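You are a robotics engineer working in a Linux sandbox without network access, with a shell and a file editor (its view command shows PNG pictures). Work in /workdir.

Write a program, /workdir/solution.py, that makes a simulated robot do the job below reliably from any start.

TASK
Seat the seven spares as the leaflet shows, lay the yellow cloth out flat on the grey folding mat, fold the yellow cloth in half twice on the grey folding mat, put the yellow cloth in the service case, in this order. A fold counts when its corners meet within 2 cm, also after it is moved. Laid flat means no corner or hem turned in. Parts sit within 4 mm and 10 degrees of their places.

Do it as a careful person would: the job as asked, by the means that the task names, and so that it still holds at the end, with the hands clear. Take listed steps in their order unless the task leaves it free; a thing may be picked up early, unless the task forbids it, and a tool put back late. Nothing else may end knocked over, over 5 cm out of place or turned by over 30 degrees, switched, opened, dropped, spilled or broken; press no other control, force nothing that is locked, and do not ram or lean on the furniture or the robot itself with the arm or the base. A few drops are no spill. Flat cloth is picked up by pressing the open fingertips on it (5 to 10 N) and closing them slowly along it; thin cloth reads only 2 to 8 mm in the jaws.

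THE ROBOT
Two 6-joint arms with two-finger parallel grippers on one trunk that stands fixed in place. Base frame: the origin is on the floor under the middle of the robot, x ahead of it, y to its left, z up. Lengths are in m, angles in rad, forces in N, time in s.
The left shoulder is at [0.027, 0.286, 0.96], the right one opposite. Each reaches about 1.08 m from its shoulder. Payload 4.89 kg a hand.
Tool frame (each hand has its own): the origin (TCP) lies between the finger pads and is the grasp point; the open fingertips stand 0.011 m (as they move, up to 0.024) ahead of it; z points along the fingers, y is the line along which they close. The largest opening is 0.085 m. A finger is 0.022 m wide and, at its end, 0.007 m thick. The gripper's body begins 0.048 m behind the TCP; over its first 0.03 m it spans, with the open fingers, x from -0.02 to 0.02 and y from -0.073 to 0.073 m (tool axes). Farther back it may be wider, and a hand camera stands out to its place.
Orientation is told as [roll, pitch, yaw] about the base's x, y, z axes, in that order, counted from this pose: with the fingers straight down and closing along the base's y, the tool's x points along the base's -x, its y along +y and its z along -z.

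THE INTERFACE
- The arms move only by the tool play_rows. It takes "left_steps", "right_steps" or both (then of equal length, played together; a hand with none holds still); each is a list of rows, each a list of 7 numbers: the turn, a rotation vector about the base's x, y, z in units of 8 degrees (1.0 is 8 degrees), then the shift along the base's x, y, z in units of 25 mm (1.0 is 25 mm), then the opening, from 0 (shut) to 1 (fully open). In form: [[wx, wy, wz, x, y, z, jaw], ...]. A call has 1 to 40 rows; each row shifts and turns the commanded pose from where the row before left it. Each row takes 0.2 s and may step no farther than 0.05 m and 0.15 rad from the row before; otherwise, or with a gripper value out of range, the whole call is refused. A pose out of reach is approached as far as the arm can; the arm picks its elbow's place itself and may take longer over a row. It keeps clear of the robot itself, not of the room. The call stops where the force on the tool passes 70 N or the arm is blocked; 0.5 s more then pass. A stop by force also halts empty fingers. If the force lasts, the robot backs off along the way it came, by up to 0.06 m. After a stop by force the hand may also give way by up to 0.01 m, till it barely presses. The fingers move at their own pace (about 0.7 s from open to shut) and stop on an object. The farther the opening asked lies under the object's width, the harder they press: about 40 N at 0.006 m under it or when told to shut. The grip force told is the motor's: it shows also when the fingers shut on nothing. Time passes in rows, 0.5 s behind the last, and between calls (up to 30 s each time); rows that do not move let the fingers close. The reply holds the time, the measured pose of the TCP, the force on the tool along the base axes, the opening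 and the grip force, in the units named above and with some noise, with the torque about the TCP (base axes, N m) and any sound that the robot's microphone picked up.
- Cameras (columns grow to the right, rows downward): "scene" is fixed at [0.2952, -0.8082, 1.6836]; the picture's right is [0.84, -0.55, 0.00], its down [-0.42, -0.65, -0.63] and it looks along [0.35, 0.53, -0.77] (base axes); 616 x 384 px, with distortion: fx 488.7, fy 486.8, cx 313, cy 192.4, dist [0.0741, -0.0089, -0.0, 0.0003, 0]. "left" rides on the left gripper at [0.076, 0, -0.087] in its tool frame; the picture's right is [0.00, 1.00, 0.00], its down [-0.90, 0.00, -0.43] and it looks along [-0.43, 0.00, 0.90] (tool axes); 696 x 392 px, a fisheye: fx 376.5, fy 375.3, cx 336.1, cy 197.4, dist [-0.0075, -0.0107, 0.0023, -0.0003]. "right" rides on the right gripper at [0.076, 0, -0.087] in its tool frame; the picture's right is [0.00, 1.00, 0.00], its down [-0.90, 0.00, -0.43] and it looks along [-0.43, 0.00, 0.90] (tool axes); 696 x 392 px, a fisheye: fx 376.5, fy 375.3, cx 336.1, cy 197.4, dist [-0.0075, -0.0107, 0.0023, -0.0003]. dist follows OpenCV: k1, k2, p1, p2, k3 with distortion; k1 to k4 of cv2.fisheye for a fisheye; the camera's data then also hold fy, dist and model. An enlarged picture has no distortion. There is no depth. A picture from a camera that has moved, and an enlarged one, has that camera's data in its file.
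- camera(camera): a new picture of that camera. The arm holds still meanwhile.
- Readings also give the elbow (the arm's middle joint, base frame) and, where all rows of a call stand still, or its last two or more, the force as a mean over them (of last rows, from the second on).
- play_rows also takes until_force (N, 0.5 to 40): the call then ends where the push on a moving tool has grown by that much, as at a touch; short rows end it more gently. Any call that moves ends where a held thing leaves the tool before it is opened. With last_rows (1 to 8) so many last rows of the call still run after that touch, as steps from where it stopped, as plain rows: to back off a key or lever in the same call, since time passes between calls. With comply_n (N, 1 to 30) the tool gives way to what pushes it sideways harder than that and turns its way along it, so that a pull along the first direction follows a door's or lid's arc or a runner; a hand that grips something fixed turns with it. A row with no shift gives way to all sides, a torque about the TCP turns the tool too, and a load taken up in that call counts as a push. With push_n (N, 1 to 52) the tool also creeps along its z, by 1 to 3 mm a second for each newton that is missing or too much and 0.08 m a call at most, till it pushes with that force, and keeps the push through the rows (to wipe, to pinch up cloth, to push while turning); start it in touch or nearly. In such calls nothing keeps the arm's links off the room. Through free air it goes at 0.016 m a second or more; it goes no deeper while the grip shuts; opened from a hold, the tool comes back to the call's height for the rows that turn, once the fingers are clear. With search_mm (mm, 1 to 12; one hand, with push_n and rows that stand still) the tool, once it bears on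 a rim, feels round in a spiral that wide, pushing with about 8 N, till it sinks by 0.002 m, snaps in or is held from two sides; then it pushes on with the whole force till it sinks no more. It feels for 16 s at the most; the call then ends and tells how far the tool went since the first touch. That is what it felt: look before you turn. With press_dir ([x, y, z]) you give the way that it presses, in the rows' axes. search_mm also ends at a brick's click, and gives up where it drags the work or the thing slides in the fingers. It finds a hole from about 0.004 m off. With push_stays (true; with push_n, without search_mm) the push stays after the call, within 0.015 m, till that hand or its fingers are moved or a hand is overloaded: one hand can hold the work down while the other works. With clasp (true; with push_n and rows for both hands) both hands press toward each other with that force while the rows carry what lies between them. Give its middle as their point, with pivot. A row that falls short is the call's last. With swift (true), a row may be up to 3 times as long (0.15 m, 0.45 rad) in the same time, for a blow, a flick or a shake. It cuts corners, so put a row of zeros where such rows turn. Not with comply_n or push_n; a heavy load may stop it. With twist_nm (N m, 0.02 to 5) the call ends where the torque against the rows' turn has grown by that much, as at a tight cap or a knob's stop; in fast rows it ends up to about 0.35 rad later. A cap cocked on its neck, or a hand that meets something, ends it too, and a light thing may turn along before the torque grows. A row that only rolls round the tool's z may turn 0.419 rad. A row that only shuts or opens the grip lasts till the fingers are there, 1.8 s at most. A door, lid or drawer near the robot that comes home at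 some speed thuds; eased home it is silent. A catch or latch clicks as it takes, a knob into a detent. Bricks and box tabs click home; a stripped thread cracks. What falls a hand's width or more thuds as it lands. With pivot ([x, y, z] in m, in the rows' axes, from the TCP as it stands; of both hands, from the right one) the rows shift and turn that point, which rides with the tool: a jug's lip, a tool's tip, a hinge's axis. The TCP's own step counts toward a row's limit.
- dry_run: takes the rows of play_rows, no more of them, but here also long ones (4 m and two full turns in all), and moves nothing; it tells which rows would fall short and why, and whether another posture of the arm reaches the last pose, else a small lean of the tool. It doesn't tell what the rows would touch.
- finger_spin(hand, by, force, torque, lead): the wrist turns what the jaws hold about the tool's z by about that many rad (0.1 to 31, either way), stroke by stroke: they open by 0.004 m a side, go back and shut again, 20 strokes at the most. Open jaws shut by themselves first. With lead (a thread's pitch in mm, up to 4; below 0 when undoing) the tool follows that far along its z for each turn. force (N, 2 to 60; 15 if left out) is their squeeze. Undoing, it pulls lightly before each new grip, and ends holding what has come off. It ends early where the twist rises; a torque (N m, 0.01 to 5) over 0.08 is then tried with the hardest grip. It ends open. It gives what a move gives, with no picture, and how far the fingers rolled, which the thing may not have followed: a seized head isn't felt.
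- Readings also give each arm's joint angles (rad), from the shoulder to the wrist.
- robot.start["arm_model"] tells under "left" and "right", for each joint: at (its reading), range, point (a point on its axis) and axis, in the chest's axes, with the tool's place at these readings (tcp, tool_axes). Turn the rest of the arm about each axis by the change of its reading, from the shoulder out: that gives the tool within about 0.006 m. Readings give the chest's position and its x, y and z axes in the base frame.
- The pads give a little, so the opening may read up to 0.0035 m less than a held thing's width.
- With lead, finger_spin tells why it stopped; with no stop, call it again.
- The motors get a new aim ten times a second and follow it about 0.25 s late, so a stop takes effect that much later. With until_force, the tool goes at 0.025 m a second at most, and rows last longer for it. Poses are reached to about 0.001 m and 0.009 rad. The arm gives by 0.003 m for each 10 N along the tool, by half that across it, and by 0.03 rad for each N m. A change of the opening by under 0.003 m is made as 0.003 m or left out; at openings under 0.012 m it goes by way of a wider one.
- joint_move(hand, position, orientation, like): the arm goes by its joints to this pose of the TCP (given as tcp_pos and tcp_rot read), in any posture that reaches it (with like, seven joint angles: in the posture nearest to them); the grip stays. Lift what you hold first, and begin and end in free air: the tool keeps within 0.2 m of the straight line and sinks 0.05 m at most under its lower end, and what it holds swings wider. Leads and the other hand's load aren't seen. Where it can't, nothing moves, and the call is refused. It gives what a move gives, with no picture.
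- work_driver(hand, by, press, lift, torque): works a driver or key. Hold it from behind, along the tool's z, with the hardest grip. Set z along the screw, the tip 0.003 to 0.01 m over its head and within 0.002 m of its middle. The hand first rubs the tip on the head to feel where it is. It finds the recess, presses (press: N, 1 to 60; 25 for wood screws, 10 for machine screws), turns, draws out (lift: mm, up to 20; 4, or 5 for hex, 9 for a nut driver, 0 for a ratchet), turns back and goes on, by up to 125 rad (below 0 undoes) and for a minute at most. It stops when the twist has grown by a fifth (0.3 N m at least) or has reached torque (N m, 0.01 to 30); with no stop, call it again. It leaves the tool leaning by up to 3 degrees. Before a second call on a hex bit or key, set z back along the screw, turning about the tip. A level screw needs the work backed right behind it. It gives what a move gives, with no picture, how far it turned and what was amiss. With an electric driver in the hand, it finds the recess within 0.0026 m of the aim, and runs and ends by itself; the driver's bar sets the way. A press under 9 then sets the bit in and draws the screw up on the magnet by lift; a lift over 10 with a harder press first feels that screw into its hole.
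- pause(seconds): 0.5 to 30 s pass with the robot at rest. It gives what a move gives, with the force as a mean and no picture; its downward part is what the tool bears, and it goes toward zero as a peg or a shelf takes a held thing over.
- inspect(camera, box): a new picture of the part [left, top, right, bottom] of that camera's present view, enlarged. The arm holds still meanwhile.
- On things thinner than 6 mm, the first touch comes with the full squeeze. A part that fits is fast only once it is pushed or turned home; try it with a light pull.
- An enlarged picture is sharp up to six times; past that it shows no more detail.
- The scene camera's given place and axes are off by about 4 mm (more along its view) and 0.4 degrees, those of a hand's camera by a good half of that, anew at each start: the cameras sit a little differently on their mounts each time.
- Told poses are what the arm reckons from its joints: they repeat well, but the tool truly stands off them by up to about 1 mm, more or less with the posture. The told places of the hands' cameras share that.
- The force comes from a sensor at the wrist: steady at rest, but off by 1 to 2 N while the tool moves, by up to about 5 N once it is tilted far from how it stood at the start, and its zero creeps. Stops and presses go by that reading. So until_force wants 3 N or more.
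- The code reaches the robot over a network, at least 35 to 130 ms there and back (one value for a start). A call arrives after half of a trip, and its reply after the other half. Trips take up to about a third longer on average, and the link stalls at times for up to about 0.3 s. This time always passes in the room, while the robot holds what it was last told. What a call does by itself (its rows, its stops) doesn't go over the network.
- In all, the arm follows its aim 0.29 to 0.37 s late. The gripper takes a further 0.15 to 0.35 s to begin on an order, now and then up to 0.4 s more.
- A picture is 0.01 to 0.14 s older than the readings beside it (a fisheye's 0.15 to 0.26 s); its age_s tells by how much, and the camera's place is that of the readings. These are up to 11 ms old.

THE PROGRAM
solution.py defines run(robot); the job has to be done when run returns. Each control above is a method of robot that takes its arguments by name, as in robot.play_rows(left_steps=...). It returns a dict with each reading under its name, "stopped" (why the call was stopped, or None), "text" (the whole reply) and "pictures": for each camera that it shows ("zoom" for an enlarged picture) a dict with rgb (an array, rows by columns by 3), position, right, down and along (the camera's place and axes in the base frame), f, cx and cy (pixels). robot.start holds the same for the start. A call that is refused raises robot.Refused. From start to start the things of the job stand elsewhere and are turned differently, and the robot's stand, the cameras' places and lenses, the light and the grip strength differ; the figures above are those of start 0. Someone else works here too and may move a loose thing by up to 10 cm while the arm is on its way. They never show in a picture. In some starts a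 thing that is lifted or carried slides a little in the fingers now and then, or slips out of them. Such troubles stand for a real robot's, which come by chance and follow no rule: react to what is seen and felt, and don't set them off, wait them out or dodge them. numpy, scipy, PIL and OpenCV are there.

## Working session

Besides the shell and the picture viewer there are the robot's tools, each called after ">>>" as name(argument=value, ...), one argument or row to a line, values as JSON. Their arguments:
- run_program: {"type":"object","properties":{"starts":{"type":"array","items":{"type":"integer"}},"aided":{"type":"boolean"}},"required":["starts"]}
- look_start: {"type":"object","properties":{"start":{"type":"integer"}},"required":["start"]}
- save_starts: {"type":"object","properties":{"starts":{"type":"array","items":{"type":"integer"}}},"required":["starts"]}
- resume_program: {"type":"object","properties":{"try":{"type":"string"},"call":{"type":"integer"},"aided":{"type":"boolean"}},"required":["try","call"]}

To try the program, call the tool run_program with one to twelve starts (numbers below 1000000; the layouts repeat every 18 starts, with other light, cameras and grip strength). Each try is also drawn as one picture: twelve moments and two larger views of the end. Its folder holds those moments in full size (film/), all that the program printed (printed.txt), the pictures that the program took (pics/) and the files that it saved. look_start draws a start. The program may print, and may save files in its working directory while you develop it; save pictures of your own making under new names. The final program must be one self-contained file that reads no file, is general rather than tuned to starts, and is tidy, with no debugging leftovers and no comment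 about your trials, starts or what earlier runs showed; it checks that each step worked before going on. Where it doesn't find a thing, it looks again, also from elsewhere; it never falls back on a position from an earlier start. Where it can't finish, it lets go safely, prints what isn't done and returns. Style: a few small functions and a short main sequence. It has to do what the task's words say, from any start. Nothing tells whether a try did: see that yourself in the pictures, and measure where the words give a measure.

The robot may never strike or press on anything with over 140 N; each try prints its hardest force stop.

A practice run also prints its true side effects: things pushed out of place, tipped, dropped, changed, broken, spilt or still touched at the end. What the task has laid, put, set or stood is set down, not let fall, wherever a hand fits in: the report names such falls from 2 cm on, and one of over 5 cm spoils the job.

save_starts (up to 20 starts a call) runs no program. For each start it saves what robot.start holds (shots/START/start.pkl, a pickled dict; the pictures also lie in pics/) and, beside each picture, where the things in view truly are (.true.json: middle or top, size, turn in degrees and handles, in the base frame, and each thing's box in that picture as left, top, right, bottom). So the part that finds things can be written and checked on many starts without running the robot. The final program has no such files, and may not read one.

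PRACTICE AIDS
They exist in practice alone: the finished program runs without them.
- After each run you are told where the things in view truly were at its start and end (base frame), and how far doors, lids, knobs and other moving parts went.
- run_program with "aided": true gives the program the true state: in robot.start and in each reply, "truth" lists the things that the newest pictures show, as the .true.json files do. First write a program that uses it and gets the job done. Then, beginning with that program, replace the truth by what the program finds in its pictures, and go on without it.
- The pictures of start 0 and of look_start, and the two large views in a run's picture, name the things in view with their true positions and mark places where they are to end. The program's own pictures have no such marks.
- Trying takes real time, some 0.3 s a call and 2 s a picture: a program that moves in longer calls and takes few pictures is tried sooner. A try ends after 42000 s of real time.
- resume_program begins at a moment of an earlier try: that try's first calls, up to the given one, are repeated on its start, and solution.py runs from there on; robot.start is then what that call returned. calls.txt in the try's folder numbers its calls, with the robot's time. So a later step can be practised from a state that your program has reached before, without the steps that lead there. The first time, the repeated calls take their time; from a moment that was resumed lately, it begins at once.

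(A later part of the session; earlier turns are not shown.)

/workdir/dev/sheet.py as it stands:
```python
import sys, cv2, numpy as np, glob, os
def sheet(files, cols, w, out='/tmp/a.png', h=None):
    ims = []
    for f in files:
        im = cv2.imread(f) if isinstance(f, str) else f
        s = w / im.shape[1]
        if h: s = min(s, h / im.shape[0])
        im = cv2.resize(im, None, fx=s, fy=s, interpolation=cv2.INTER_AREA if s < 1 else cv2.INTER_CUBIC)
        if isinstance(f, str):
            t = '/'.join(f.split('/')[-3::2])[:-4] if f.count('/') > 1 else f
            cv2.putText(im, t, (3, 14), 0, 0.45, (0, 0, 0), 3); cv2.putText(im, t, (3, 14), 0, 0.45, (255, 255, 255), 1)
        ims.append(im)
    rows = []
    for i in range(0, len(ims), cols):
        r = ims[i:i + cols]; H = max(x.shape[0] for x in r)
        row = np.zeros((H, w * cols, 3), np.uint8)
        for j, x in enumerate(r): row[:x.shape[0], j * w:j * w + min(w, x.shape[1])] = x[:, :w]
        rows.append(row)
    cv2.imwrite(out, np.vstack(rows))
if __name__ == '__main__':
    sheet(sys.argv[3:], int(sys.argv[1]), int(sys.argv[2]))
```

```bash
cd /workdir && python3 dev/ends.py 133 | cut -c1-300
```

```text
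== 127 layout 1
  FLAT 690 1277   z [4. 4. 0. 4.] 1.0 | 
  FOLD1 None 702 1318 [272, 272]  z [-9. -9. 0. 4.] 0.53 |  tighten:l 5.2/3 tighten:r 4.4/3 hang [22. 15.]  [ 8.3 11.6 2.6 -7. ] fill 1.029 tips [2.7 3.4 9. 0.5 3.1] seams 16
    tighten:l 4.4/3 shut:l 2.4/26 pinch:l 2.4/26 trailed:l 2.4/26 shut:l 2.4/26 pinch:l 2.4/26 trailed:l 2.4/26 shut:r 9.6/26 pinch:r 9.2/25 taut:l 2.4/26 taut:r 2.4/7 laid:l 2.4/26 laid:r 2.4/8 slid:l 16.0/0 slid:r 15.6/0 slid:l 16.0/1 slid:r 15.6/0 faces45:l 2.0/27 faces45:r 2.0/3 hung:l 1.6/26 hu
== 129 layout 3
  FLAT 517 943   z [0. 0. 9. 0.] 1.0 | 
  FOLD1 None 529 988 [273, 269]  z [-16. -1. 0. 7.] 0.51 |  tighten:r 4.5/10 hang [21. 25.]  [ 4.3 -2.2 1. -3.8] fill 0.984 tips [8.2 4.2 1.8 0.5 1.6] seams 855
  FLAT 704 1353   z [6. 3. 0. 0.] 0.98 |  tighten:l 4.5/5 shut:l 2.5/43 pinch:l 2.5/43 trailed:l 2.5/42 shut:l 3.1/8 pinch:l 3.1/8 trailed:l 3.1/8 shut:l 2.5/43 pinch:l 2.5/43 trailed:l 2.5/43 shut:l 3.1/5 pinch:l 2.5/43 trailed:l 2.5/43 slid:l 14.3/0 slid:r 16.0/0 slid:l 14.3/1 slid:r 15.7/0 faces4
  FOLD1 1 715 1400 [5, 3]  z [ 0. -11. -7. 0.] 0.5 |  hang [18. 20.]  [ 2.6 -1.2 2.2 -1.2] fill 0.994 tips [1.3 1.3 0.5 0.7] seams 0
  FOLD2 2 733 1454 (13, 9)  z [ 0. 11. 7. 1.] 0.27 |  faces45:l 2.5/43 faces45:r 3.1/4  [ 4.6 4.5 -1.4 -1.4] fill 1.020 tips [0.8 1.1 1.3 0.5] seams 55
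  STOW 3 754 1490 (16, 16)  z [ 2. 8. 10. 3.] 0.27 |  shut:r 8.1/29 pinch:r 8.1/28 stowed:r 8.1/28  [ 9.4 4.8 13.4 -1.4] fill 1.076 tips [0.7 6.8 7.5 4.7 4.8 6.3 6.2 0.6] seams 1388
== 132 layout 6
  FLAT 468 844   z [ 0. 10. 3. 0.] 1.0 | 
  FOLD1 1 479 881 [16, 6]  z [-5. 14. 0. -5.] 0.52 |  hang [20. 19.]  [ 4.1 0.3 2. -1.5] fill 1.006 tips [0.6 0.6 0.5 0.7] seams 0
  FOLD2 2 498 926 (12, 10)  z [11. 7. 0. 11.] 0.26 |  faces45:l 2.4/36 faces45:r 2.4/36  [-0.4 1.2 -1.1 -0.6] fill 0.998 tips [0.7 0.3 1.1 0.7] seams 719
  STOW 3 519 964 (13, 13)  z [10. 8. 6. 6.] 0.26 |  shut:r 6.9/24 pinch:r 5.1/36 stowed:r 5.1/36  [ 2.4 -4.8 2.5 -1.3] fill 0.999 tips [0.6 1.9 7.4 6.3 0.6] seams 1136
== 134 layout 8
  FLAT 429 775   z [6. 3. 0. 2.] 1.0 | 
  FOLD1 1 441 816 [5, 9]  z [ 0. -9. -8. 5.] 0.53 |  tighten:l 4.4/4 hang [17. 18.]  [2.2 0.8 1.1 0.2] fill 1.008 tips [1.2 0.6 0.4 0.7] seams 0
  FOLD2 None 460 865 (131, 131)  z [ 0. 12. 17. 2.] 0.27 |  faces45:l 2.8/30 faces45:r 9.2/29  [ 5.6 5.6 -2.4 0.3] fill 1.030 tips [0.9 0.7 1.4 0.6] seams 6133
  FLAT 718 1403   z [0. 6. 5. 5.] 1.0 |  shut:l 3.6/29 pinch:l 3.2/31 trailed:l 3.2/30 shut:l 3.2/30 pinch:l 3.2/30 trailed:l 3.2/30 shut:l 2.8/14 pinch:l 2.4/14 trailed:l 2.4/14 shut:l 3.6/3 pinch:l 1.6/30 trailed:l 1.6/30 tighten:r 6.0/8 shut:r 3.2/30 pinch:r 3.2/29 taut:l 1.6/30 taut:r 3.2/30 lai
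  FOLD1 1 730 1444 [273, 271]  z [ 4. 14. -2. -12.] 0.53 |  tighten:l 4.8/4 tighten:r 5.6/4 !  SHORT 724 left [  0.8119  -0.1694   0.9186   0.      16.     -10.       0.    ] [ 0.8214 -0.1413   !  SHORT 724 right [  0.5766  -0.1632   0.9175   0.       3.     -25.       0.    ] [ 0.5822 -0.1452  hang
  FOLD2 2 748 1484 (13, 11)  z [ 0. 3. 2. 12.] 0.27 |  faces45:l 2.4/30 faces45:r 2.4/29  [ 3.5 6.1 -3. 0.3] fill 1.022 tips [0.7 1.2 2. 0.7] seams 178
  STOW 3 769 1521 (18, 17)  z [ 5. 8. 6. 12.] 0.25 |  shut:r 9.6/26 pinch:r 8.4/23 stowed:r 8.4/22  [ 1.1 -7.7 -0.4 -0.5] fill 0.968 tips [0.5 3.2 3.2 5.6 9. 0.4] seams 1532
== 136 layout 10
  FLAT 523 927   z [0. 0. 0. 6.] 0.98 | 
  FOLD1 1 534 964 [275, 277]  z [ 0. 0. -2. -7.] 0.5 |  hang [20. 17.]  [ 6.8 -2. -0.3 0. ] fill 1.003 tips [0.5 1. 0.5 0.9] seams 0
  FOLD2 2 553 1010 (15, 13)  z [ 0. 1. 3. 10.] 0.26 |  faces45:l 2.4/38 faces45:r 2.0/38  [ 0.5 -0.4 1.2 -0.6] fill 1.000 tips [0.9 0.4 0.8 0.6] seams 192
  STOW None 574 1047 (39, 26)  z [ 4. 2. 31. 33.] 0.24 |  shut:r 6.8/25 pinch:r 6.8/24 stowed:r 6.4/23  [ 9.7 -22.2 2.6 1.6] fill 0.963 tips [0.7 7. 2. 4.9 4.4 0.6] seams 903
    trailed:r 5.3/25 shut:l 2.4/38 pinch:l 2.4/38 trailed:l 2.4/38 shut:l 2.4/38 pinch:l 2.4/38 trailed:l 2.4/38 shut:l 2.9/12 pinch:l 2.9/12 trailed:l 2.9/12 shut:l 2.0/38 pinch:l 2.0/38 trailed:l 2.0/38 shut:r 2.4/16 pinch:r 2.0/14 taut:l 1.5/38 taut:r 2.0/15 laid:l 1.5/38 laid:r 2.0/15 slid:l 16.
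== 137 layout 11
  FLAT 363 623   z [3. 1. 6. 0.] 1.0 | 
  FOLD1 None 375 670 [277, 271]  z [ 5. 7. -5. -6.] 0.52 |  tighten:l 6.8/4 hang [27. 24.]  [ 9.4 -2.1 3.9 -1.7] fill 1.005 tips [4.4 8.2 0.5 0.6 2.6] seams 303
  FLAT 682 1322   z [ 1. 0. 10. 3.] 0.99 |  tighten:l 6.5/6 shut:l 2.4/24 pinch:l 2.4/23 trailed:l 2.4/23 tighten:l 5.4/3 shut:l 2.7/23 pinch:l 2.7/23 trailed:l 2.7/24 shut:l 9.5/24 pinch:l 9.2/23 trailed:l 2.7/8 tighten:l 5.1/6 shut:l 2.4/24 pinch:l 2.4/24 trailed:l 2.4/24 shut:r 3.1/24 pinch:r 3.1
  FOLD1 None 694 1358 [267, 270]  z [ 4. 5. 16. 1.] 0.51 |  !  STOPPED 685 stopped in row 9 (right hand): the held thing left the tool; the commanded pose is now hang [15. 18.]  [ 0.2 -2.1 3.9 0.6] fill 0.990 tips [1.4 1. 1.2 1. ] seams 36
    tighten:l 4.8/6 shut:l 2.4/24 pinch:l 2.0/24 trailed:l 2.0/23 tighten:r 6.1/6 shut:r 3.7/24 pinch:r 2.7/24 taut:l 2.0/24 taut:r 2.7/24 laid:l 2.0/24 laid:r 2.7/24 slid:l 15.0/0 slid:r 15.6/0 faces45:l 2.0/24 faces45:r 1.7/23 hung:l 2.0/24 hung:r 1.7/23 laid:l 2.0/24 laid:r 1.7/24 !  STOPPED 775 
== 139 layout 13
    laid:r 3.0/43 !not done the cloth could not be laid flat
== 141 layout 15
  FLAT 422 725   z [0. 0. 0. 0.] 1.0 | 
  FOLD1 1 433 761 [274, 276]  z [ 7. 5. -4. -4.] 0.53 |  hang [19. 19.]  [ 3.7 0.7 2.3 -1.8] fill 1.008 tips [0.6 0.8 0.7 0.6] seams 0
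  FOLD2 2 452 802 (9, 9)  z [4. 5. 9. 9.] 0.27 |  faces45:l 2.5/39 faces45:r 2.5/39  [ 6.9 3.5 -1.4 -1.7] fill 1.025 tips [0.9 0.6 1.3 0.5] seams 23
  STOW 3 473 840 (23, 9)  z [ 7. 10. 27. 29.] 0.25 |  shut:r 7.6/32 pinch:r 6.8/29 stowed:r 6.8/29  [ 5.3 -16.8 1.8 -2.8] fill 0.969 tips [0.6 7.5 0.8 6.5 6.5 0.5] seams 405
== 142 layout 16
  FLAT 558 1050   z [8. 9. 0. 0.] 0.98 | 
  FOLD1 None 570 1091 [11, 31]  z [ 0. -10. -3. 6.] 0.52 |  tighten:l 4.8/4 hang [21. 16.]  [ 9.3 6.8 3. -7.6] fill 1.020 tips [4.3 3.3 3.1 6.3 0.6 0.8] seams 1960
    shut:l 2.7/35 pinch:l 2.7/35 trailed:l 2.7/35 shut:l 7.2/32 pinch:l 6.9/31 trailed:l 2.4/16 shut:r 2.4/35 pinch:r 2.4/35 taut:l 2.4/15 taut:r 2.1/35 laid:l 2.4/15 laid:r 2.4/34 slid:l 16.5/1 slid:r 15.9/1 faces45:l 1.5/35 faces45:r 1.5/34 hung:l 1.5/35 hung:r 1.5/35 laid:l 1.5/35 laid:r 1.5/35 !
== 143 layout 17
  FLAT 725 1375   z [11. 3. 2. 4.] 0.97 | 
  FOLD1 1 737 1421 [269, 264]  z [17. 4. 2. 9.] 0.51 |  tighten:l 5.5/5 tighten:r 4.9/4 hang [ 7. 13.]  [ 1.2 -0.1 6.3 -1. ] fill 1.006 tips [0.7 0.5 0.4 0.7] seams 307
  FOLD2 None 764 1464 (24, 22)  z [ 6. 4. 18. 0.] 0.26 |  faces5:l 4.1/7 faces5:r 3.5/3  [ 7.1 0.5 -5.5 -0.1] fill 0.996 tips [1.2 0.8 1.6 0.7] seams 1632
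    shut:l 2.3/24 pinch:l 2.3/24 trailed:l 2.0/24 shut:l 1.7/24 pinch:l 1.7/24 trailed:l 1.7/24 shut:r 2.0/23 pinch:r 2.0/24 !  STOPPED 811 stopped in row 13 (left hand): the held thing left the tool; the commanded pose is now taut:l 0.0/19 taut:r 2.0/24 laid:l 0.0/19 laid:r 2.0/24 !not done the clo
== 146 layout 2
  FLAT 397 692   z [0. 0. 0. 2.] 1.0 | 
  FOLD1 1 409 736 [2, 4]  z [-4. 0. 2. -1.] 0.5 |  tighten:r 5.3/3 hang [19. 18.]  [4.2 0.4 2.7 0.3] fill 1.015 tips [0.6 0.7 0.6 0.8] seams 0
  FOLD2 2 430 776 (12, 12)  z [4. 0. 1. 0.] 0.26 |  faces35:l 2.7/23 faces35:r 2.4/23  [ 1.1 0.3 -1.1 1.1] fill 1.005 tips [0.6 0.9 0.7 0.6] seams 10
  STOW 3 451 813 (37, 11)  z [38. 2. 24. 31.] 0.25 |  shut:r 8.3/20 pinch:r 7.7/18 stowed:r 7.7/18  [ 4.4 -13.5 -0.3 2. ] fill 0.981 tips [0.7 1.6 0.5 0.5] seams 0
== 153 layout 9
  FLAT 493 870   z [4. 2. 0. 5.] 1.0 | 
  FOLD1 1 504 907 [278, 274]  z [ 6. 0. -2. 3.] 0.5 |  hang [18. 16.]  [ 2.1 -1.5 3. -0.4] fill 0.997 tips [0.4 0.3 0.3 5.5 2.5] seams 288
  FOLD2 2 523 952 (11, 6)  z [ 6. 0. 10. 5.] 0.26 |  faces45:l 2.8/7 faces45:r 2.4/36  [ 0.2 -1.1 0.7 -1.6] fill 0.995 tips [0.8 0.5 0.9 0.7] seams 0
  STOW 3 544 990 (17, 13)  z [ 6. 2. 15. 5.] 0.25 |  shut:r 8.4/37 pinch:r 7.6/35 stowed:r 7.2/34  [ 2.5 -13.5 3.8 -2.2] fill 0.976 tips [0.7 0.4 1. 0.7] seams 25
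```

```bash
cd /workdir && f=""; for s in 129 132 134 136 141 146 153; do f="$f $(ls runs/133_start$s/sv_*_f2_s.jpg | tail -1)"; done; for s in 108 110 112 113 115 116 120 122; do f="$f $(ls runs/128_start$s/sv_*_f2_s.jpg | tail -1)"; done; python3 dev/sheet.py 5 380 $f
```

```text
(no output)
```

View /tmp/a.png

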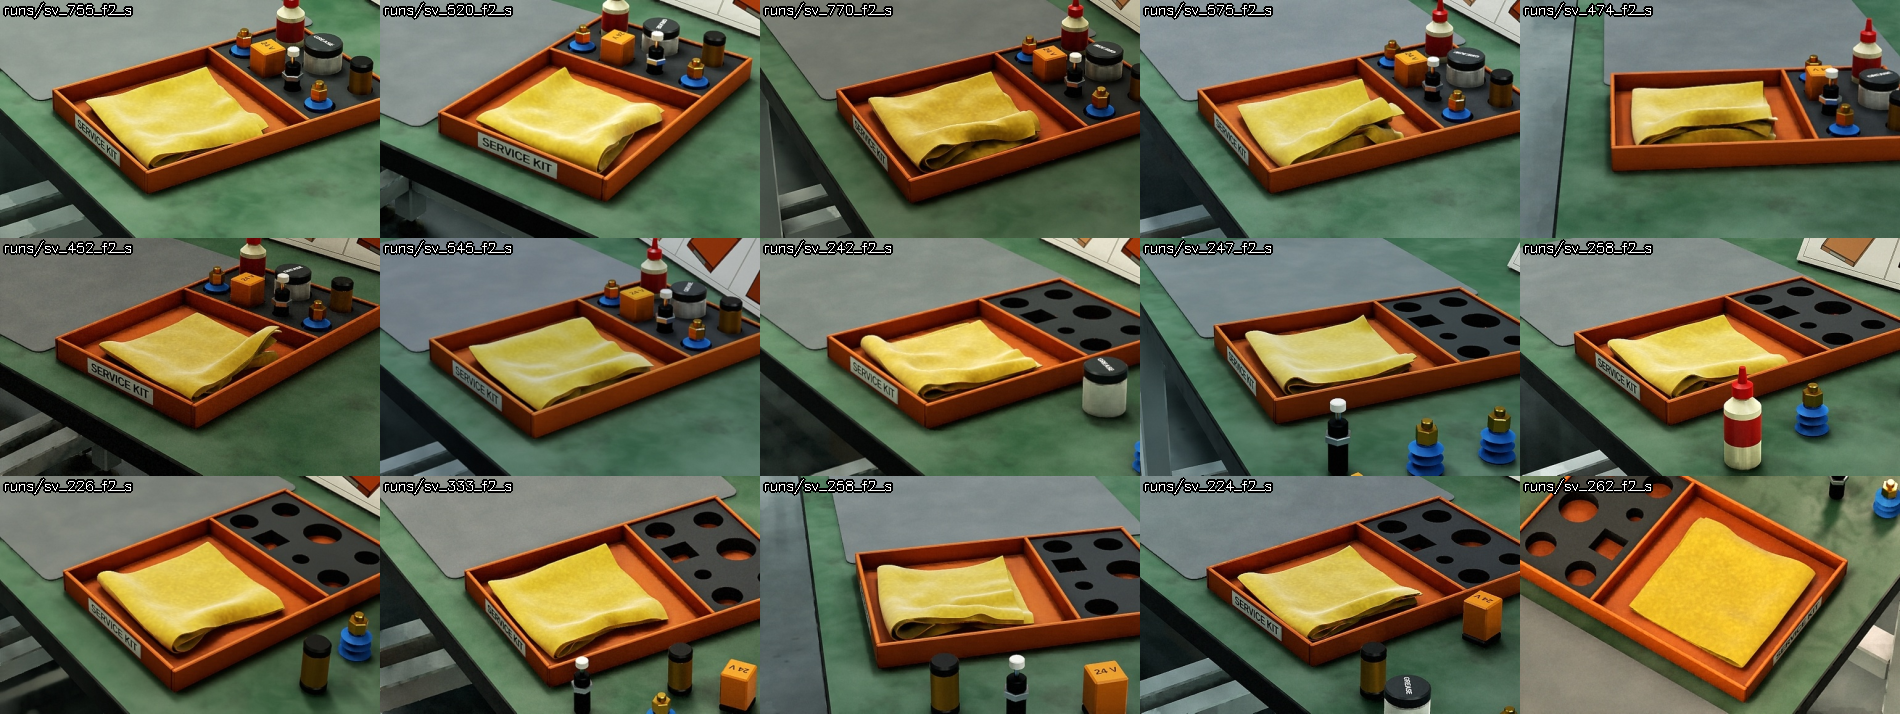

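```bash
cd /workdir && for r in $(seq 108 127) 129 130 131 132; do d=$(ls -d runs/${r}_start*); echo "$r $(grep -h VARIANT $d/log.txt | cut -c9-170) | $(grep -h GAPS $d/log.txt | tail -1 | sed 's/ \+/ /g' | cut -c6-100) | $(grep -h ' pinch ' $d/log.txt | tail -1 | grep -o 'w=[0-9.]*')"; done; cat src/x_s.py
```

```text
108 s=103, op='ds' |  [10, 27, 4, 22, 10, 23] 2d [3, 24, 4, 22, 2, 20] z [ 3. 13. 13. 2.] 0.26 | w=0.0043
109 s=103, bite=0.04, thick=0.0045, path=[(0.032,0),(0.022,0),(0.014,0)] |  [22, 31, 15, 6, 30, 24] 2d [20, 29, 14, 1, 30, 19] z [ 6. 15. 9. 0.] 0.26 | 
110 s=103, bite=0.045, thick=0.0045, path=[(0.041,0),(0.036,0.014),(0.028,0.018),(0.014,0.003)] |  [14, 17, 11, 4, 15, 17] 2d [9, 14, 10, 0, 14, 9] z [ 4. 14. 9. 0.] 0.24 | 
111 s=103, op='d', bite=0.032, thick=0.005 |  [11, 15, 7, 4, 12, 16] 2d [5, 10, 6, 2, 9, 7] z [ 4. 14. 11. 0.] 0.25 | w=0.0029
112 s=103, op='d', bite=0.045, thick=0.005 |  [12, 15, 8, 4, 13, 15] 2d [6, 10, 7, 0, 10, 6] z [ 4. 14. 11. 0.] 0.25 | w=0.0032
113 s=103, op='dsr' |  [25, 22, 8, 10, 31, 18] 2d [22, 19, 7, 10, 29, 12] z [ 2. 15. 12. 2.] 0.27 | w=0.0029
114 s=103, op='pds' |  [20, 25, 39, 6, 29, 23] 2d [17, 24, 38, 5, 29, 19] z [ 5. 15. 10. 2.] 0.27 | w=0.0025
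115 s=103, op='c', bite=0.04 |  [17, 22, 11, 22, 22, 24] 2d [9, 18, 11, 22, 20, 18] z [ 4. 18. 14. 2.] 0.23 | w=0.0036
116 s=103, op='ds', most=65 |  [87, 29, 162, 214, 240, 134] 2d [87, 29, 162, 214, 240, 134] z [0. 3. 6. 2.] 0.37 | w=0.0029
117 s=103, op='ds', most=40, lift=0.01 |  [15, 30, 42, 16, 46, 18] 2d [4, 30, 42, 16, 46, 12] z [ 2. 16. 8. 2.] 0.28 | w=0.0029
118 s=103, op='e', where='hem', part=0.5, flip=0, fin=0.07, bite=0.032, thick=0.005, up=[(0.01, 0.05)], lay_path=[(0.1, 0.055, 0), (0.035, 0.04, 0), (0.03, 0.014, 0)] |  [7, 69, 4, 70, 7, 70] 2d [2, 69, 4, 70, 2, 69] z [2. 9. 9. 2.] 0.25 | w=0.0104
119 s=103, op='e', where='open', fin=0.07, bite=0.035, thick=0.005, up=[(0.05, 0.06), (0.1, 0.14), (0.15, 0.21)], lay_path=[(0.21, 0.21, 0), (0.21, 0.18, 0), (0.15, 0 |  [10, 45, 13, 44, 23, 40] 2d [6, 40, 6, 44, 11, 40] z [ 2. 10. 22. 2.] 0.27 | w=0.0032
120 s=103, op='e', where='crease', part=0.5, fin=0.07, bite=0.032, thick=0.005, up=[(0.045, 0.06), (0.09, 0.15)], lay_path=[(0.27, 0.16, 0), (0.27, 0.13, 0), (0.19, 0 |  [9, 41, 4, 39, 11, 39] 2d [2, 40, 3, 39, 1, 38] z [ 2. 11. 13. 5.] 0.28 | w=0.0076
121 s=103, op='e', where='crease', part=0.5, fin=0.07, bite=0.032, thick=0.005, up=[(0.045, 0.06), (0.09, 0.15)], lay_path=[(0.27, 0.16, 0), (0.27, 0.13, 0), (0.19, 0 |  [8, 44, 4, 42, 11, 41] 2d [2, 42, 3, 42, 1, 41] z [ 2. 10. 13. 2.] 0.28 | w=0.0065
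122 s=103, op='e', where='crease', part=0.5, fin=0.07, bite=0.047, thick=0.005, up=[(0.06, 0.06), (0.09, 0.14)], lay_path=[(0.27, 0.15, 0), (0.27, 0.12, 0), (0.19, 0. |  [11, 25, 12, 15, 13, 19] 2d [4, 24, 11, 15, 12, 13] z [ 5. 15. 10. 2.] 0.26 | w=0.0097
123 s=103, op='e', where='crease', part=0.5, fin=0.07, bite=0.02, thick=0.005, up=[(0.035, 0.06), (0.09, 0.16)], lay_path=[(0.27, 0.17, 0), (0.27, 0.135, 0), (0.19, 0 |  [81, 87, 8, 13, 81, 86] 2d [76, 80, 8, 13, 74, 81] z [ 2. 31. 34. 2.] 0.25 | w=0.0022
124 s=103, op='e', where='hem', part=0.75, flip=0, fin=0.07, bite=0.047, thick=0.005, up=[(0.035, 0.04)], lay_path=[(0.1, 0.04, 0), (0.04, 0.035, 0), (0.047, 0.014, 0 |  [13, 12, 9, 6, 10, 18] 2d [4, 4, 7, 4, 8, 5] z [ 7. 19. 13. 2.] 0.26 | w=0.0079
125 s=103, op='e', where='hem', part=0.5, flip=0, fin=0.07, bite=0.047, thick=0.005, up=[(0.035, 0.04)], lay_path=[(0.1, 0.04, 0), (0.04, 0.035, 0), (0.047, 0.014, 0) |  [7, 13, 10, 2, 10, 8] 2d [2, 10, 10, 2, 8, 1] z [ 3. 10. 10. 2.] 0.26 | w=0.0076
126 s=103, op='e', where='hem', part=0.65, flip=0, fin=0.07, bite=0.047, thick=0.005, up=[(0.035, 0.04)], lay_path=[(0.1, 0.04, 0), (0.04, 0.035, 0), (0.047, 0.014, 0 |  [10, 12, 8, 2, 11, 11] 2d [1, 7, 8, 1, 6, 2] z [ 3. 13. 12. 2.] 0.25 | w=0.0076
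127 s=103, op='e', where='hem', part=0.65, flip=0, fin=0.07, bite=0.066, thick=0.005, up=[(0.055, 0.04)], lay_path=[(0.12, 0.04, 0), (0.06, 0.035, 0), (0.066, 0.014,  |  [14, 22, 11, 3, 22, 15] 2d [14, 22, 9, 0, 22, 14] z [5. 7. 2. 2.] 0.27 | w=0.0068
129 s=117, op='s', bite=0.055, snap=1 |  [10, 10, 18, 11, 12, 16] 2d [10, 9, 14, 9, 4, 15] z [ 2. 2. 13. 8.] 0.25 | w=0.0076
130 s=117, op='s', bite=0.055, snap=2 |  [35, 8, 39, 10, 14, 38] 2d [35, 1, 37, 9, 8, 38] z [ 2. 2. 13. 5.] 0.24 | 
131 s=117, op='s', bite=0.055, snap=2, sweep=0.005, rel=[(-0.01, 0.022, 0, -25), (-0.003, 0.01, 0, -25), (-0.03, 0.01, 0.04, -25)] |  [7, 9, 12, 11, 10, 10] 2d [7, 7, 4, 9, 3, 8] z [ 3. 2. 13. 8.] 0.24 | 
132 s=117, op='s', bite=0.055, snap=2, sweep=0.008, rel=[(-0.013, 0.016, 0, 0), (0, 0.008, 0, 0), (-0.035, 0.008, 0.04, 0)] |  [36, 7, 36, 11, 12, 39] 2d [36, 5, 34, 10, 7, 39] z [ 4. 2. 14. 9.] 0.24 | 


def stow_edge(arms, scene, cloth):
    stand_by(arms, 'left', scene)
    corners = corners_of(cloth)
    if P.where == 'hem':
        tip = hem_at(corners[0], corners[1], P.part)
        grip = {'right': (tip, heading(tip.out) + 90 + P.flip)}
        goal = {'right': (Tip(placed([-0.059 + (P.part - 0.5) * 0.135, -P.fin], scene.case), along(scene.case[2] - 90)), scene.case[2] + P.flip)}
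    elif P.where == 'crease':
        tip = hem_at(corners[3], corners[2], P.part); tip = tip._replace(out=-tip.out)
        grip = {'right': (tip, heading(tip.out) - 90)}
        goal = {'right': (Tip(placed([-0.059 + (P.part - 0.5) * 0.135, P.fin], scene.case), along(scene.case[2] + 90)), scene.case[2])}
    else:
        out = unit(corners[1] - corners[3])
        tip = Tip(cloth.outline[(cloth.outline @ out).argmax()], out)
        grip = {'right': (tip, heading(out) + 90)}
        goal = {'right': (Tip(placed([-0.059 + P.fin, -P.fin], scene.case), along(scene.case[2] - 45)), scene.case[2] + 45)}
    if pinch(arms, grip, P.bite, P.thick):
        snap(arms, 'right', np.r_[tip.at, 0.765], 0.06, 'held'); truth_gaps(arms); sideview(arms, np.r_[cloth.outline.mean(0), 0.76], 'held', 0.1)
        for inside, z in P.up:
            arms.move(fingers(grip, inside, z), step=0.015)
        arms.say('hung', 'right'); sideview(arms, arms.pos('right') - [0, 0, 0.06], 'hung', 0.13); truth_gaps(arms)
        for inside, z, slant in P.lay_path:
            arms.move(fingers(goal, inside, z, 0, slant), step=0.012)
        arms.say('lay', 'right'); sideview(arms, np.r_[placed([-0.059, 0], scene.case), 0.76], 'lay', 0.12); truth_gaps(arms)
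        arms.move(each(goal, w=0.04), each(goal, 4), each(goal, 6, by=[*0.005 * goal['right'][0].out, 0.06]))
```

```bash
cd /workdir && f=""; for p in 127:702 129:529 137:375 137:694 142:570 134:441 134:460 143:764; do s=${p%:*}; n=${p#*:}; f="$f $(ls runs/133_start$s/sv_${n}_left.jpg)"; done; python3 dev/sheet.py 4 470 $f
```

```text
(no output)
```

View /tmp/a.png

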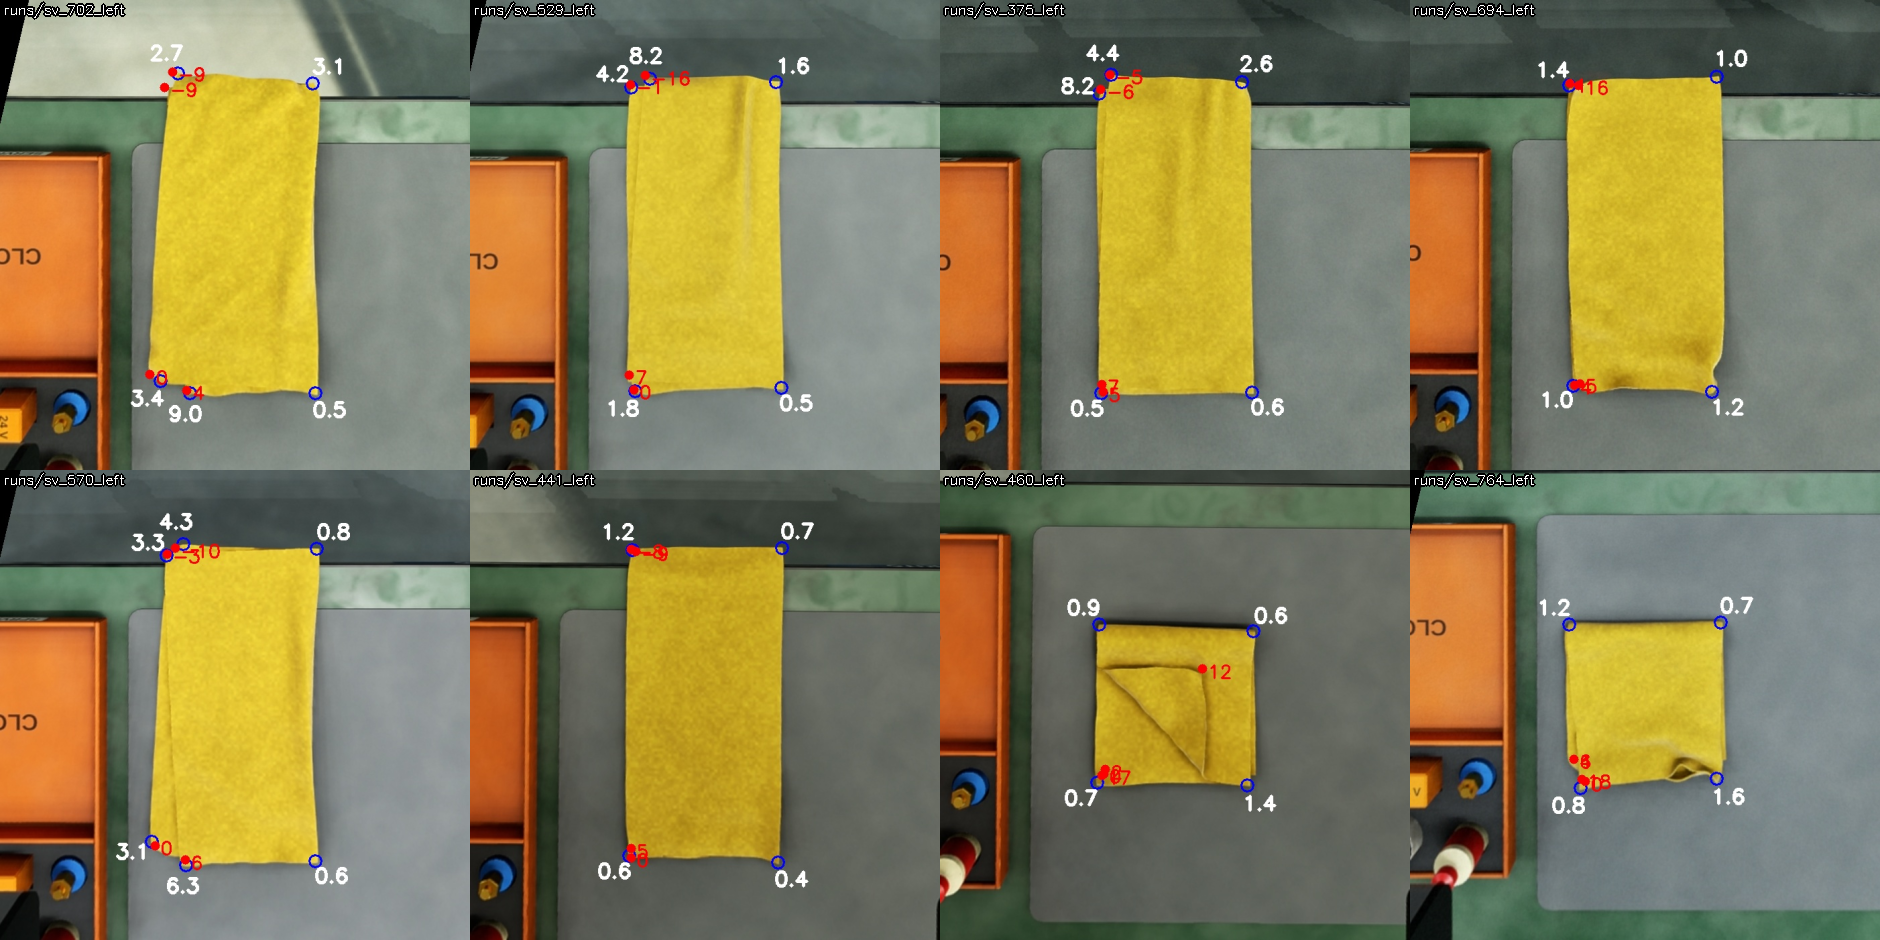

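```bash
cd /workdir && for s in 127 129 137 142 146 132; do echo == $s; awk '/^FLAT/{f=1} f{print} /^FOLD1/{f=0}' runs/133_start$s/log.txt | grep -v -e SHAPE -e ' hang ' -e ' flaws ' -e 'side ' | head -24 | sed 's/ \+/ /g' | cut -c1-190; done
```

```text
== 127
FLAT 690 1277
 GAPS [275, 266, 270, 273, 387, 380] 2d [275, 266, 270, 273, 387, 380] z [4. 4. 0. 4.] 1.0
 far grip 0.04 0.0
693 1294s(2025) tighten left p=[0.9042 0.1353 0.7691] a=[-0. 0. 0.] w=0.0052 F=[-0.5 0.5 6.6] g=3 T=[-0.06 -0.04 0. ]
693 1294s(2025) tighten right p=[0.6488 0.1368 0.768 ] a=[-1. 0. 0.] w=0.0044 F=[-1. -1.7 7.6] g=3 T=[0.06 0.13 0.05]
695 1297s(2036) gathered left p=[0.9035 0.1357 0.7835] a=[-0. 0. -0.] w=0.0024 F=[-0.4 0.3 0.4] g=26 T=[-0.07 -0.03 0.03]
695 1297s(2036) gathered right p=[0.6482 0.1365 0.7844] a=[-1. 0. 0.] w=0.0024 F=[ 0.5 -0.3 -0.4] g=26 T=[0.09 0.06 0.04]
696 1302s(2052) up left p=[ 0.8336 -0.0456 0.9166] a=[ -0. -0. -25.] w=0.0024 F=[-0.5 -0.1 -0.8] g=26 T=[0. 0. 0.07]
696 1302s(2052) up right p=[ 0.5779 -0.0445 0.9177] a=[ -0. -0. -25.] w=0.0024 F=[ 2.7 1. -0.3] g=26 T=[-0.05 0.31 -0.11]
697 1306s(2072) draped left p=[0.8192 0.1342 0.778 ] a=[ 0. -0. -45.] w=0.0024 F=[-0.9 -0.9 -1.2] g=26 T=[ 0.03 -0.04 0.1 ]
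697 1306s(2072) draped right p=[0.5631 0.1349 0.7779] a=[ 0. 0. -45.] w=0.0024 F=[ 3.7 1.2 -0.6] g=26 T=[-0.07 0.33 -0.31]
 cloth 702 left area 0.53 0.53 [[0.561, -0.003, 0.734], [0.547, 0.004, 0.734], [0.818, -0.016, 0.743], [0.832, 0.017, 0.747]]
FOLD1 None 702 1318
== 129
FLAT 517 943
 GAPS [275, 270, 274, 275, 388, 386] 2d [275, 270, 274, 275, 388, 386] z [0. 0. 9. 0.] 1.0
 far grip 0.04 2.0
520 962s(1553) tighten right p=[0.6565 0.0821 0.7686] a=[3. 2. 0.] w=0.0045 F=[ 2.1 -0.2 6.2] g=10 T=[ 0.01 -0.04 -0.01]
522 965s(1563) gathered left p=[0.9098 0.094 0.7831] a=[ 3. 2. -0.] w=0.0028 F=[-1. 0.7 0.1] g=7 T=[-0.06 0.04 -0.03]
522 965s(1563) gathered right p=[0.6556 0.0817 0.784 ] a=[ 3. 2. -0.] w=0.0020 F=[ 1.3 -0.7 -0.9] g=43 T=[ 0.11 -0.01 -0.03]
523 970s(1578) up left p=[ 0.8324 -0.0901 0.9173] a=[ -0. 2. -25.] w=0.0028 F=[-0.5 0.2 2.6] g=6 T=[ 0.18 0.14 -0.01]
523 970s(1578) up right p=[ 0.5778 -0.0896 0.918 ] a=[ -0. 2. -25.] w=0.0020 F=[-0.3 0.7 0. ] g=43 T=[-0.1 -0.18 0.06]
524 974s(1593) draped left p=[0.8182 0.0896 0.7789] a=[ -0. 2. -45.] w=0.0028 F=[ 0.1 -0.8 4.2] g=7 T=[ 0.55 0.19 -0.09]
524 974s(1593) draped right p=[0.5633 0.0897 0.7785] a=[ 0. 2. -45.] w=0.0020 F=[-1.9 -0.7 1. ] g=43 T=[ 0.15 -0.33 0.26]
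 cloth 529 left area 0.51 0.51 [[0.547, -0.034, 0.727], [0.555, -0.047, 0.742], [0.828, -0.044, 0.743], [0.815, -0.048, 0.75]]
FOLD1 None 529 988
FLAT 704 1353
 GAPS [271, 275, 273, 254, 378, 381] 2d [271, 275, 273, 254, 378, 381] z [6. 3. 0. 0.] 0.98
 far grip 0.04 2.0
708 1379s(2369) gathered left p=[0.9055 0.0934 0.7842] a=[2. 2. 0.] w=0.0020 F=[0.2 0.1 0.3] g=43 T=[ 0.01 0.05 -0.01]
708 1379s(2369) gathered right p=[0.6541 0.083 0.7839] a=[3. 2. 0.] w=0.0025 F=[ 0.4 0. -0.6] g=43 T=[-0.02 0.04 -0.03]
709 1383s(2384) up left p=[ 0.8287 -0.0896 0.9174] a=[ 0. 2. -25.] w=0.0020 F=[ 0.4 -0.1 2.5] g=43 T=[ 0.23 0.12 -0.03]
709 1383s(2384) up right p=[ 0.5772 -0.0907 0.9186] a=[ 0. 2. -25.] w=0.0020 F=[-1.1 0.7 0.3] g=43 T=[-0.09 -0.18 0.04]
710 1388s(2401) draped left p=[0.8156 0.0899 0.7783] a=[ 0. 2. -45.] w=0.0020 F=[ 1.5 -1.2 3.5] g=43 T=[ 0.54 0.23 -0.15]
710 1388s(2401) draped right p=[0.5635 0.0899 0.7779] a=[ -0. 2. -45.] w=0.0025 F=[-2.6 -0.2 0.5] g=43 T=[ 0.03 -0.32 0.25]
 cloth 715 left area 0.51 0.5 [[0.829, -0.046, 0.743], [0.558, -0.047, 0.732], [0.556, -0.048, 0.736], [0.827, -0.048, 0.743]]
FOLD1 1 715 1400
== 137
FLAT 363 623
 GAPS [272, 276, 277, 271, 388, 388] 2d [272, 276, 277, 271, 388, 388] z [3. 1. 6. 0.] 1.0
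 far grip 0.04 0.0
366 646s( 971) tighten left p=[0.8096 0.04 0.7675] a=[-2. 0. 0.] w=0.0068 F=[-2.6 1. 7.7] g=4 T=[ 0.02 0.04 -0.03]
368 649s( 985) gathered left p=[0.809 0.0397 0.7835] a=[-2. 0. 0.] w=0.0024 F=[-1.4 0.3 -1.8] g=21 T=[-0.06 -0.09 -0.04]
368 649s( 985) gathered right p=[0.5543 0.0476 0.7843] a=[-2. -0. 0.] w=0.0024 F=[ 0.6 0.1 -1. ] g=10 T=[-0.04 -0.04 0. ]
369 653s(1007) up left p=[ 0.7345 -0.1247 0.9178] a=[ 0. -0. -25.] w=0.0024 F=[-2.1 0.2 -1.4] g=22 T=[-0.08 -0.03 -0.02]
369 653s(1007) up right p=[ 0.4784 -0.125 0.9177] a=[ -0. -0. -25.] w=0.0024 F=[ 1.8 -0.8 0.8] g=10 T=[ 0.16 0. -0.01]
370 658s(1032) draped left p=[0.7215 0.0544 0.7782] a=[ -0. 1. -45.] w=0.0024 F=[-2.5 -1.1 -2. ] g=21 T=[-0.07 0.01 -0.06]
370 658s(1032) draped right p=[0.4642 0.0539 0.7779] a=[ -0. 1. -45.] w=0.0024 F=[ 2.5 -1.8 2. ] g=9 T=[ 0.4 -0.04 0.01]
 cloth 375 left area 0.52 0.52 [[0.728, -0.08, 0.748], [0.721, -0.081, 0.75], [0.444, -0.074, 0.738], [0.457, -0.082, 0.737]]
FOLD1 None 375 670
FLAT 682 1322
 GAPS [267, 268, 269, 271, 380, 381] 2d [267, 268, 269, 271, 380, 381] z [ 1. 0. 10. 3.] 0.99
 far grip 0.04 0.0
 STOPPED 685 stopped in row 9 (right hand): the held thing left the tool; the commanded pose is now the measured one
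687 1337s(2329) gathered left p=[0.8097 0.0401 0.7829] a=[-3. 0. -0.] w=0.0027 F=[-2. -0.6 -1.4] g=24 T=[ 0.11 -0.07 -0.03]
687 1337s(2329) gathered right p=[0.5562 0.0548 0.7834] a=[-3. 1. -0.] w=0.0024 F=[ 1. -0.6 -1.5] g=10 T=[ 0.06 -0.08 -0.01]
688 1341s(2345) up left p=[ 0.7333 -0.1253 0.9171] a=[ -0. -0. -25.] w=0.0027 F=[-1.4 0.4 -2. ] g=23 T=[-0.16 0.04 -0.05]
688 1341s(2345) up right p=[ 0.4785 -0.1255 0.9177] a=[ -0. -0. -25.] w=0.0024 F=[ 1.3 -0.7 0.1] g=10 T=[ 0.1 -0.06 0. ]
689 1346s(2363) draped left p=[0.7203 0.0547 0.7778] a=[ -0. -0. -45.] w=0.0027 F=[-2.2 -1. -1.1] g=24 T=[ 0. -0.04 -0.01]
689 1346s(2363) draped right p=[0.4641 0.0539 0.7778] a=[ 0. -0. -45.] w=0.0024 F=[ 1.1 -2.4 1.3] g=10 T=[ 0.37 -0.11 0.07]
 cloth 694 left area 0.51 0.51 [[0.73, -0.079, 0.747], [0.729, -0.074, 0.748], [0.462, -0.075, 0.759], [0.46, -0.083, 0.744]]
FOLD1 None 694 1358
== 142
FLAT 558 1050
 GAPS [268, 277, 272, 258, 382, 378] 2d [268, 277, 272, 258, 382, 378] z [8. 9. 0. 0.] 0.98
 far grip 0.04 3.0
561 1067s(2046) tighten left p=[0.9115 0.089 0.7688] a=[2. 3. 0.] w=0.0048 F=[ 1. -1.5 7.3] g=4 T=[ 0.01 -0.01 0.04]
563 1070s(2065) gathered left p=[0.9111 0.0894 0.7841] a=[2. 3. 0.] w=0.0024 F=[ 0.2 -0.5 -0.1] g=35 T=[0.11 0.02 0.03]
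563 1070s(2065) gathered right p=[0.6568 0.0808 0.7831] a=[ 2. 3. -0.] w=0.0024 F=[-0.2 0.4 -0.9] g=35 T=[-0.06 -0.06 -0.01]
564 1075s(2087) up left p=[ 0.8332 -0.0919 0.918 ] a=[ -0. 3. -25.] w=0.0024 F=[ 0.2 -1. -0.2] g=34 T=[0.18 0.05 0.05]
564 1075s(2087) up right p=[ 0.5816 -0.0906 0.9182] a=[ 0. 3. -25.] w=0.0024 F=[ 0.2 -0.2 -1. ] g=34 T=[0.01 0.02 0.03]
565 1079s(2109) draped left p=[0.8193 0.0885 0.7789] a=[ -0. 3. -45.] w=0.0024 F=[-0.9 -2.1 1.2] g=34 T=[ 0.38 -0.06 0.16]
565 1079s(2109) draped right p=[0.566 0.0883 0.7792] a=[ -1. 3. -45.] w=0.0024 F=[-0.6 -0.8 -1. ] g=35 T=[-0.02 -0.1 0.16]
 cloth 570 left area 0.52 0.52 [[0.823, -0.062, 0.743], [0.557, -0.044, 0.733], [0.562, -0.051, 0.74], [0.836, -0.035, 0.749]]
FOLD1 None 570 1091
== 146
FLAT 397 692
 GAPS [276, 276, 275, 277, 390, 390] 2d [276, 276, 275, 277, 390, 390] z [0. 0. 0. 2.] 1.0
 far grip 0.04 0.0
400 710s(1035) tighten right p=[0.4984 0.1406 0.7677] a=[1. 0. 0.] w=0.0053 F=[-0.6 -1.3 6.2] g=3 T=[-0.05 0.12 0.01]
402 713s(1049) gathered left p=[0.7533 0.1444 0.7839] a=[ 1. -0. 0.] w=0.0024 F=[ 0.7 -0.2 -0.7] g=23 T=[ 0.06 0.09 -0.04]
402 713s(1049) gathered right p=[0.4975 0.1403 0.7833] a=[1. 0. 0.] w=0.0024 F=[ 0.7 0.1 -0.4] g=23 T=[-0.03 0.09 0. ]
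403 718s(1067) up left p=[ 0.6854 -0.0484 0.9174] a=[ 0. -0. -25.] w=0.0024 F=[-0.4 1.7 0.1] g=23 T=[-0.2 -0.06 0.02]
403 718s(1067) up right p=[ 0.4296 -0.0487 0.9179] a=[ -0. -0. -25.] w=0.0024 F=[0.4 1.3 2.5] g=23 T=[ 0.02 0.07 -0.02]
404 722s(1092) draped left p=[0.6718 0.131 0.7783] a=[ 0. 0. -45.] w=0.0024 F=[0.5 1.3 0.2] g=22 T=[-0.11 -0.01 -0.03]
404 722s(1092) draped right p=[0.4151 0.1308 0.7775] a=[ 0. -0. -45.] w=0.0024 F=[0.6 1.4 4.8] g=23 T=[ 0.39 0.09 -0.06]
 cloth 409 left area 0.52 0.5 [[0.405, -0.009, 0.739], [0.68, -0.009, 0.743], [0.681, -0.009, 0.745], [0.404, -0.007, 0.742]]
FOLD1 1 409 736
== 132
FLAT 468 844
 GAPS [271, 275, 269, 271, 391, 377] 2d [271, 275, 269, 271, 391, 377] z [ 0. 10. 3. 0.] 1.0
 far grip 0.04 0.0
472 860s(1487) gathered left p=[ 0.8507 -0.0077 0.7841] a=[-0. -0. 0.] w=0.0024 F=[ 0.3 0.3 -0.8] g=36 T=[-0.05 0. -0.01]
472 860s(1487) gathered right p=[ 0.5952 -0.0075 0.7842] a=[ 0. 0. -0.] w=0.0024 F=[ 2.1 -0.2 0.1] g=36 T=[ 0.07 0.23 -0.02]
473 864s(1501) up left p=[ 0.7819 -0.1602 0.9175] a=[ 0. -0. -25.] w=0.0024 F=[ 1.3 0.7 -0.5] g=36 T=[-0.08 0.17 -0.12]
473 864s(1501) up right p=[ 0.5286 -0.1601 0.9178] a=[ 0. -0. -25.] w=0.0024 F=[ 1. -3.1 2. ] g=36 T=[ 0.59 0.06 -0.07]
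474 869s(1516) draped left p=[0.767 0.0191 0.7783] a=[ 0. 0. -45.] w=0.0024 F=[ 2.3 2. -1. ] g=36 T=[-0.29 0.24 -0.25]
474 869s(1516) draped right p=[0.5119 0.0187 0.7782] a=[ -0. 0. -45.] w=0.0024 F=[ 1.6 -4.5 3.9] g=36 T=[ 0.94 0.08 -0.22]
 cloth 479 left area 0.52 0.52 [[0.501, -0.122, 0.738], [0.773, -0.116, 0.757], [0.781, -0.119, 0.743], [0.505, -0.117, 0.738]]
FOLD1 1 479 881
```

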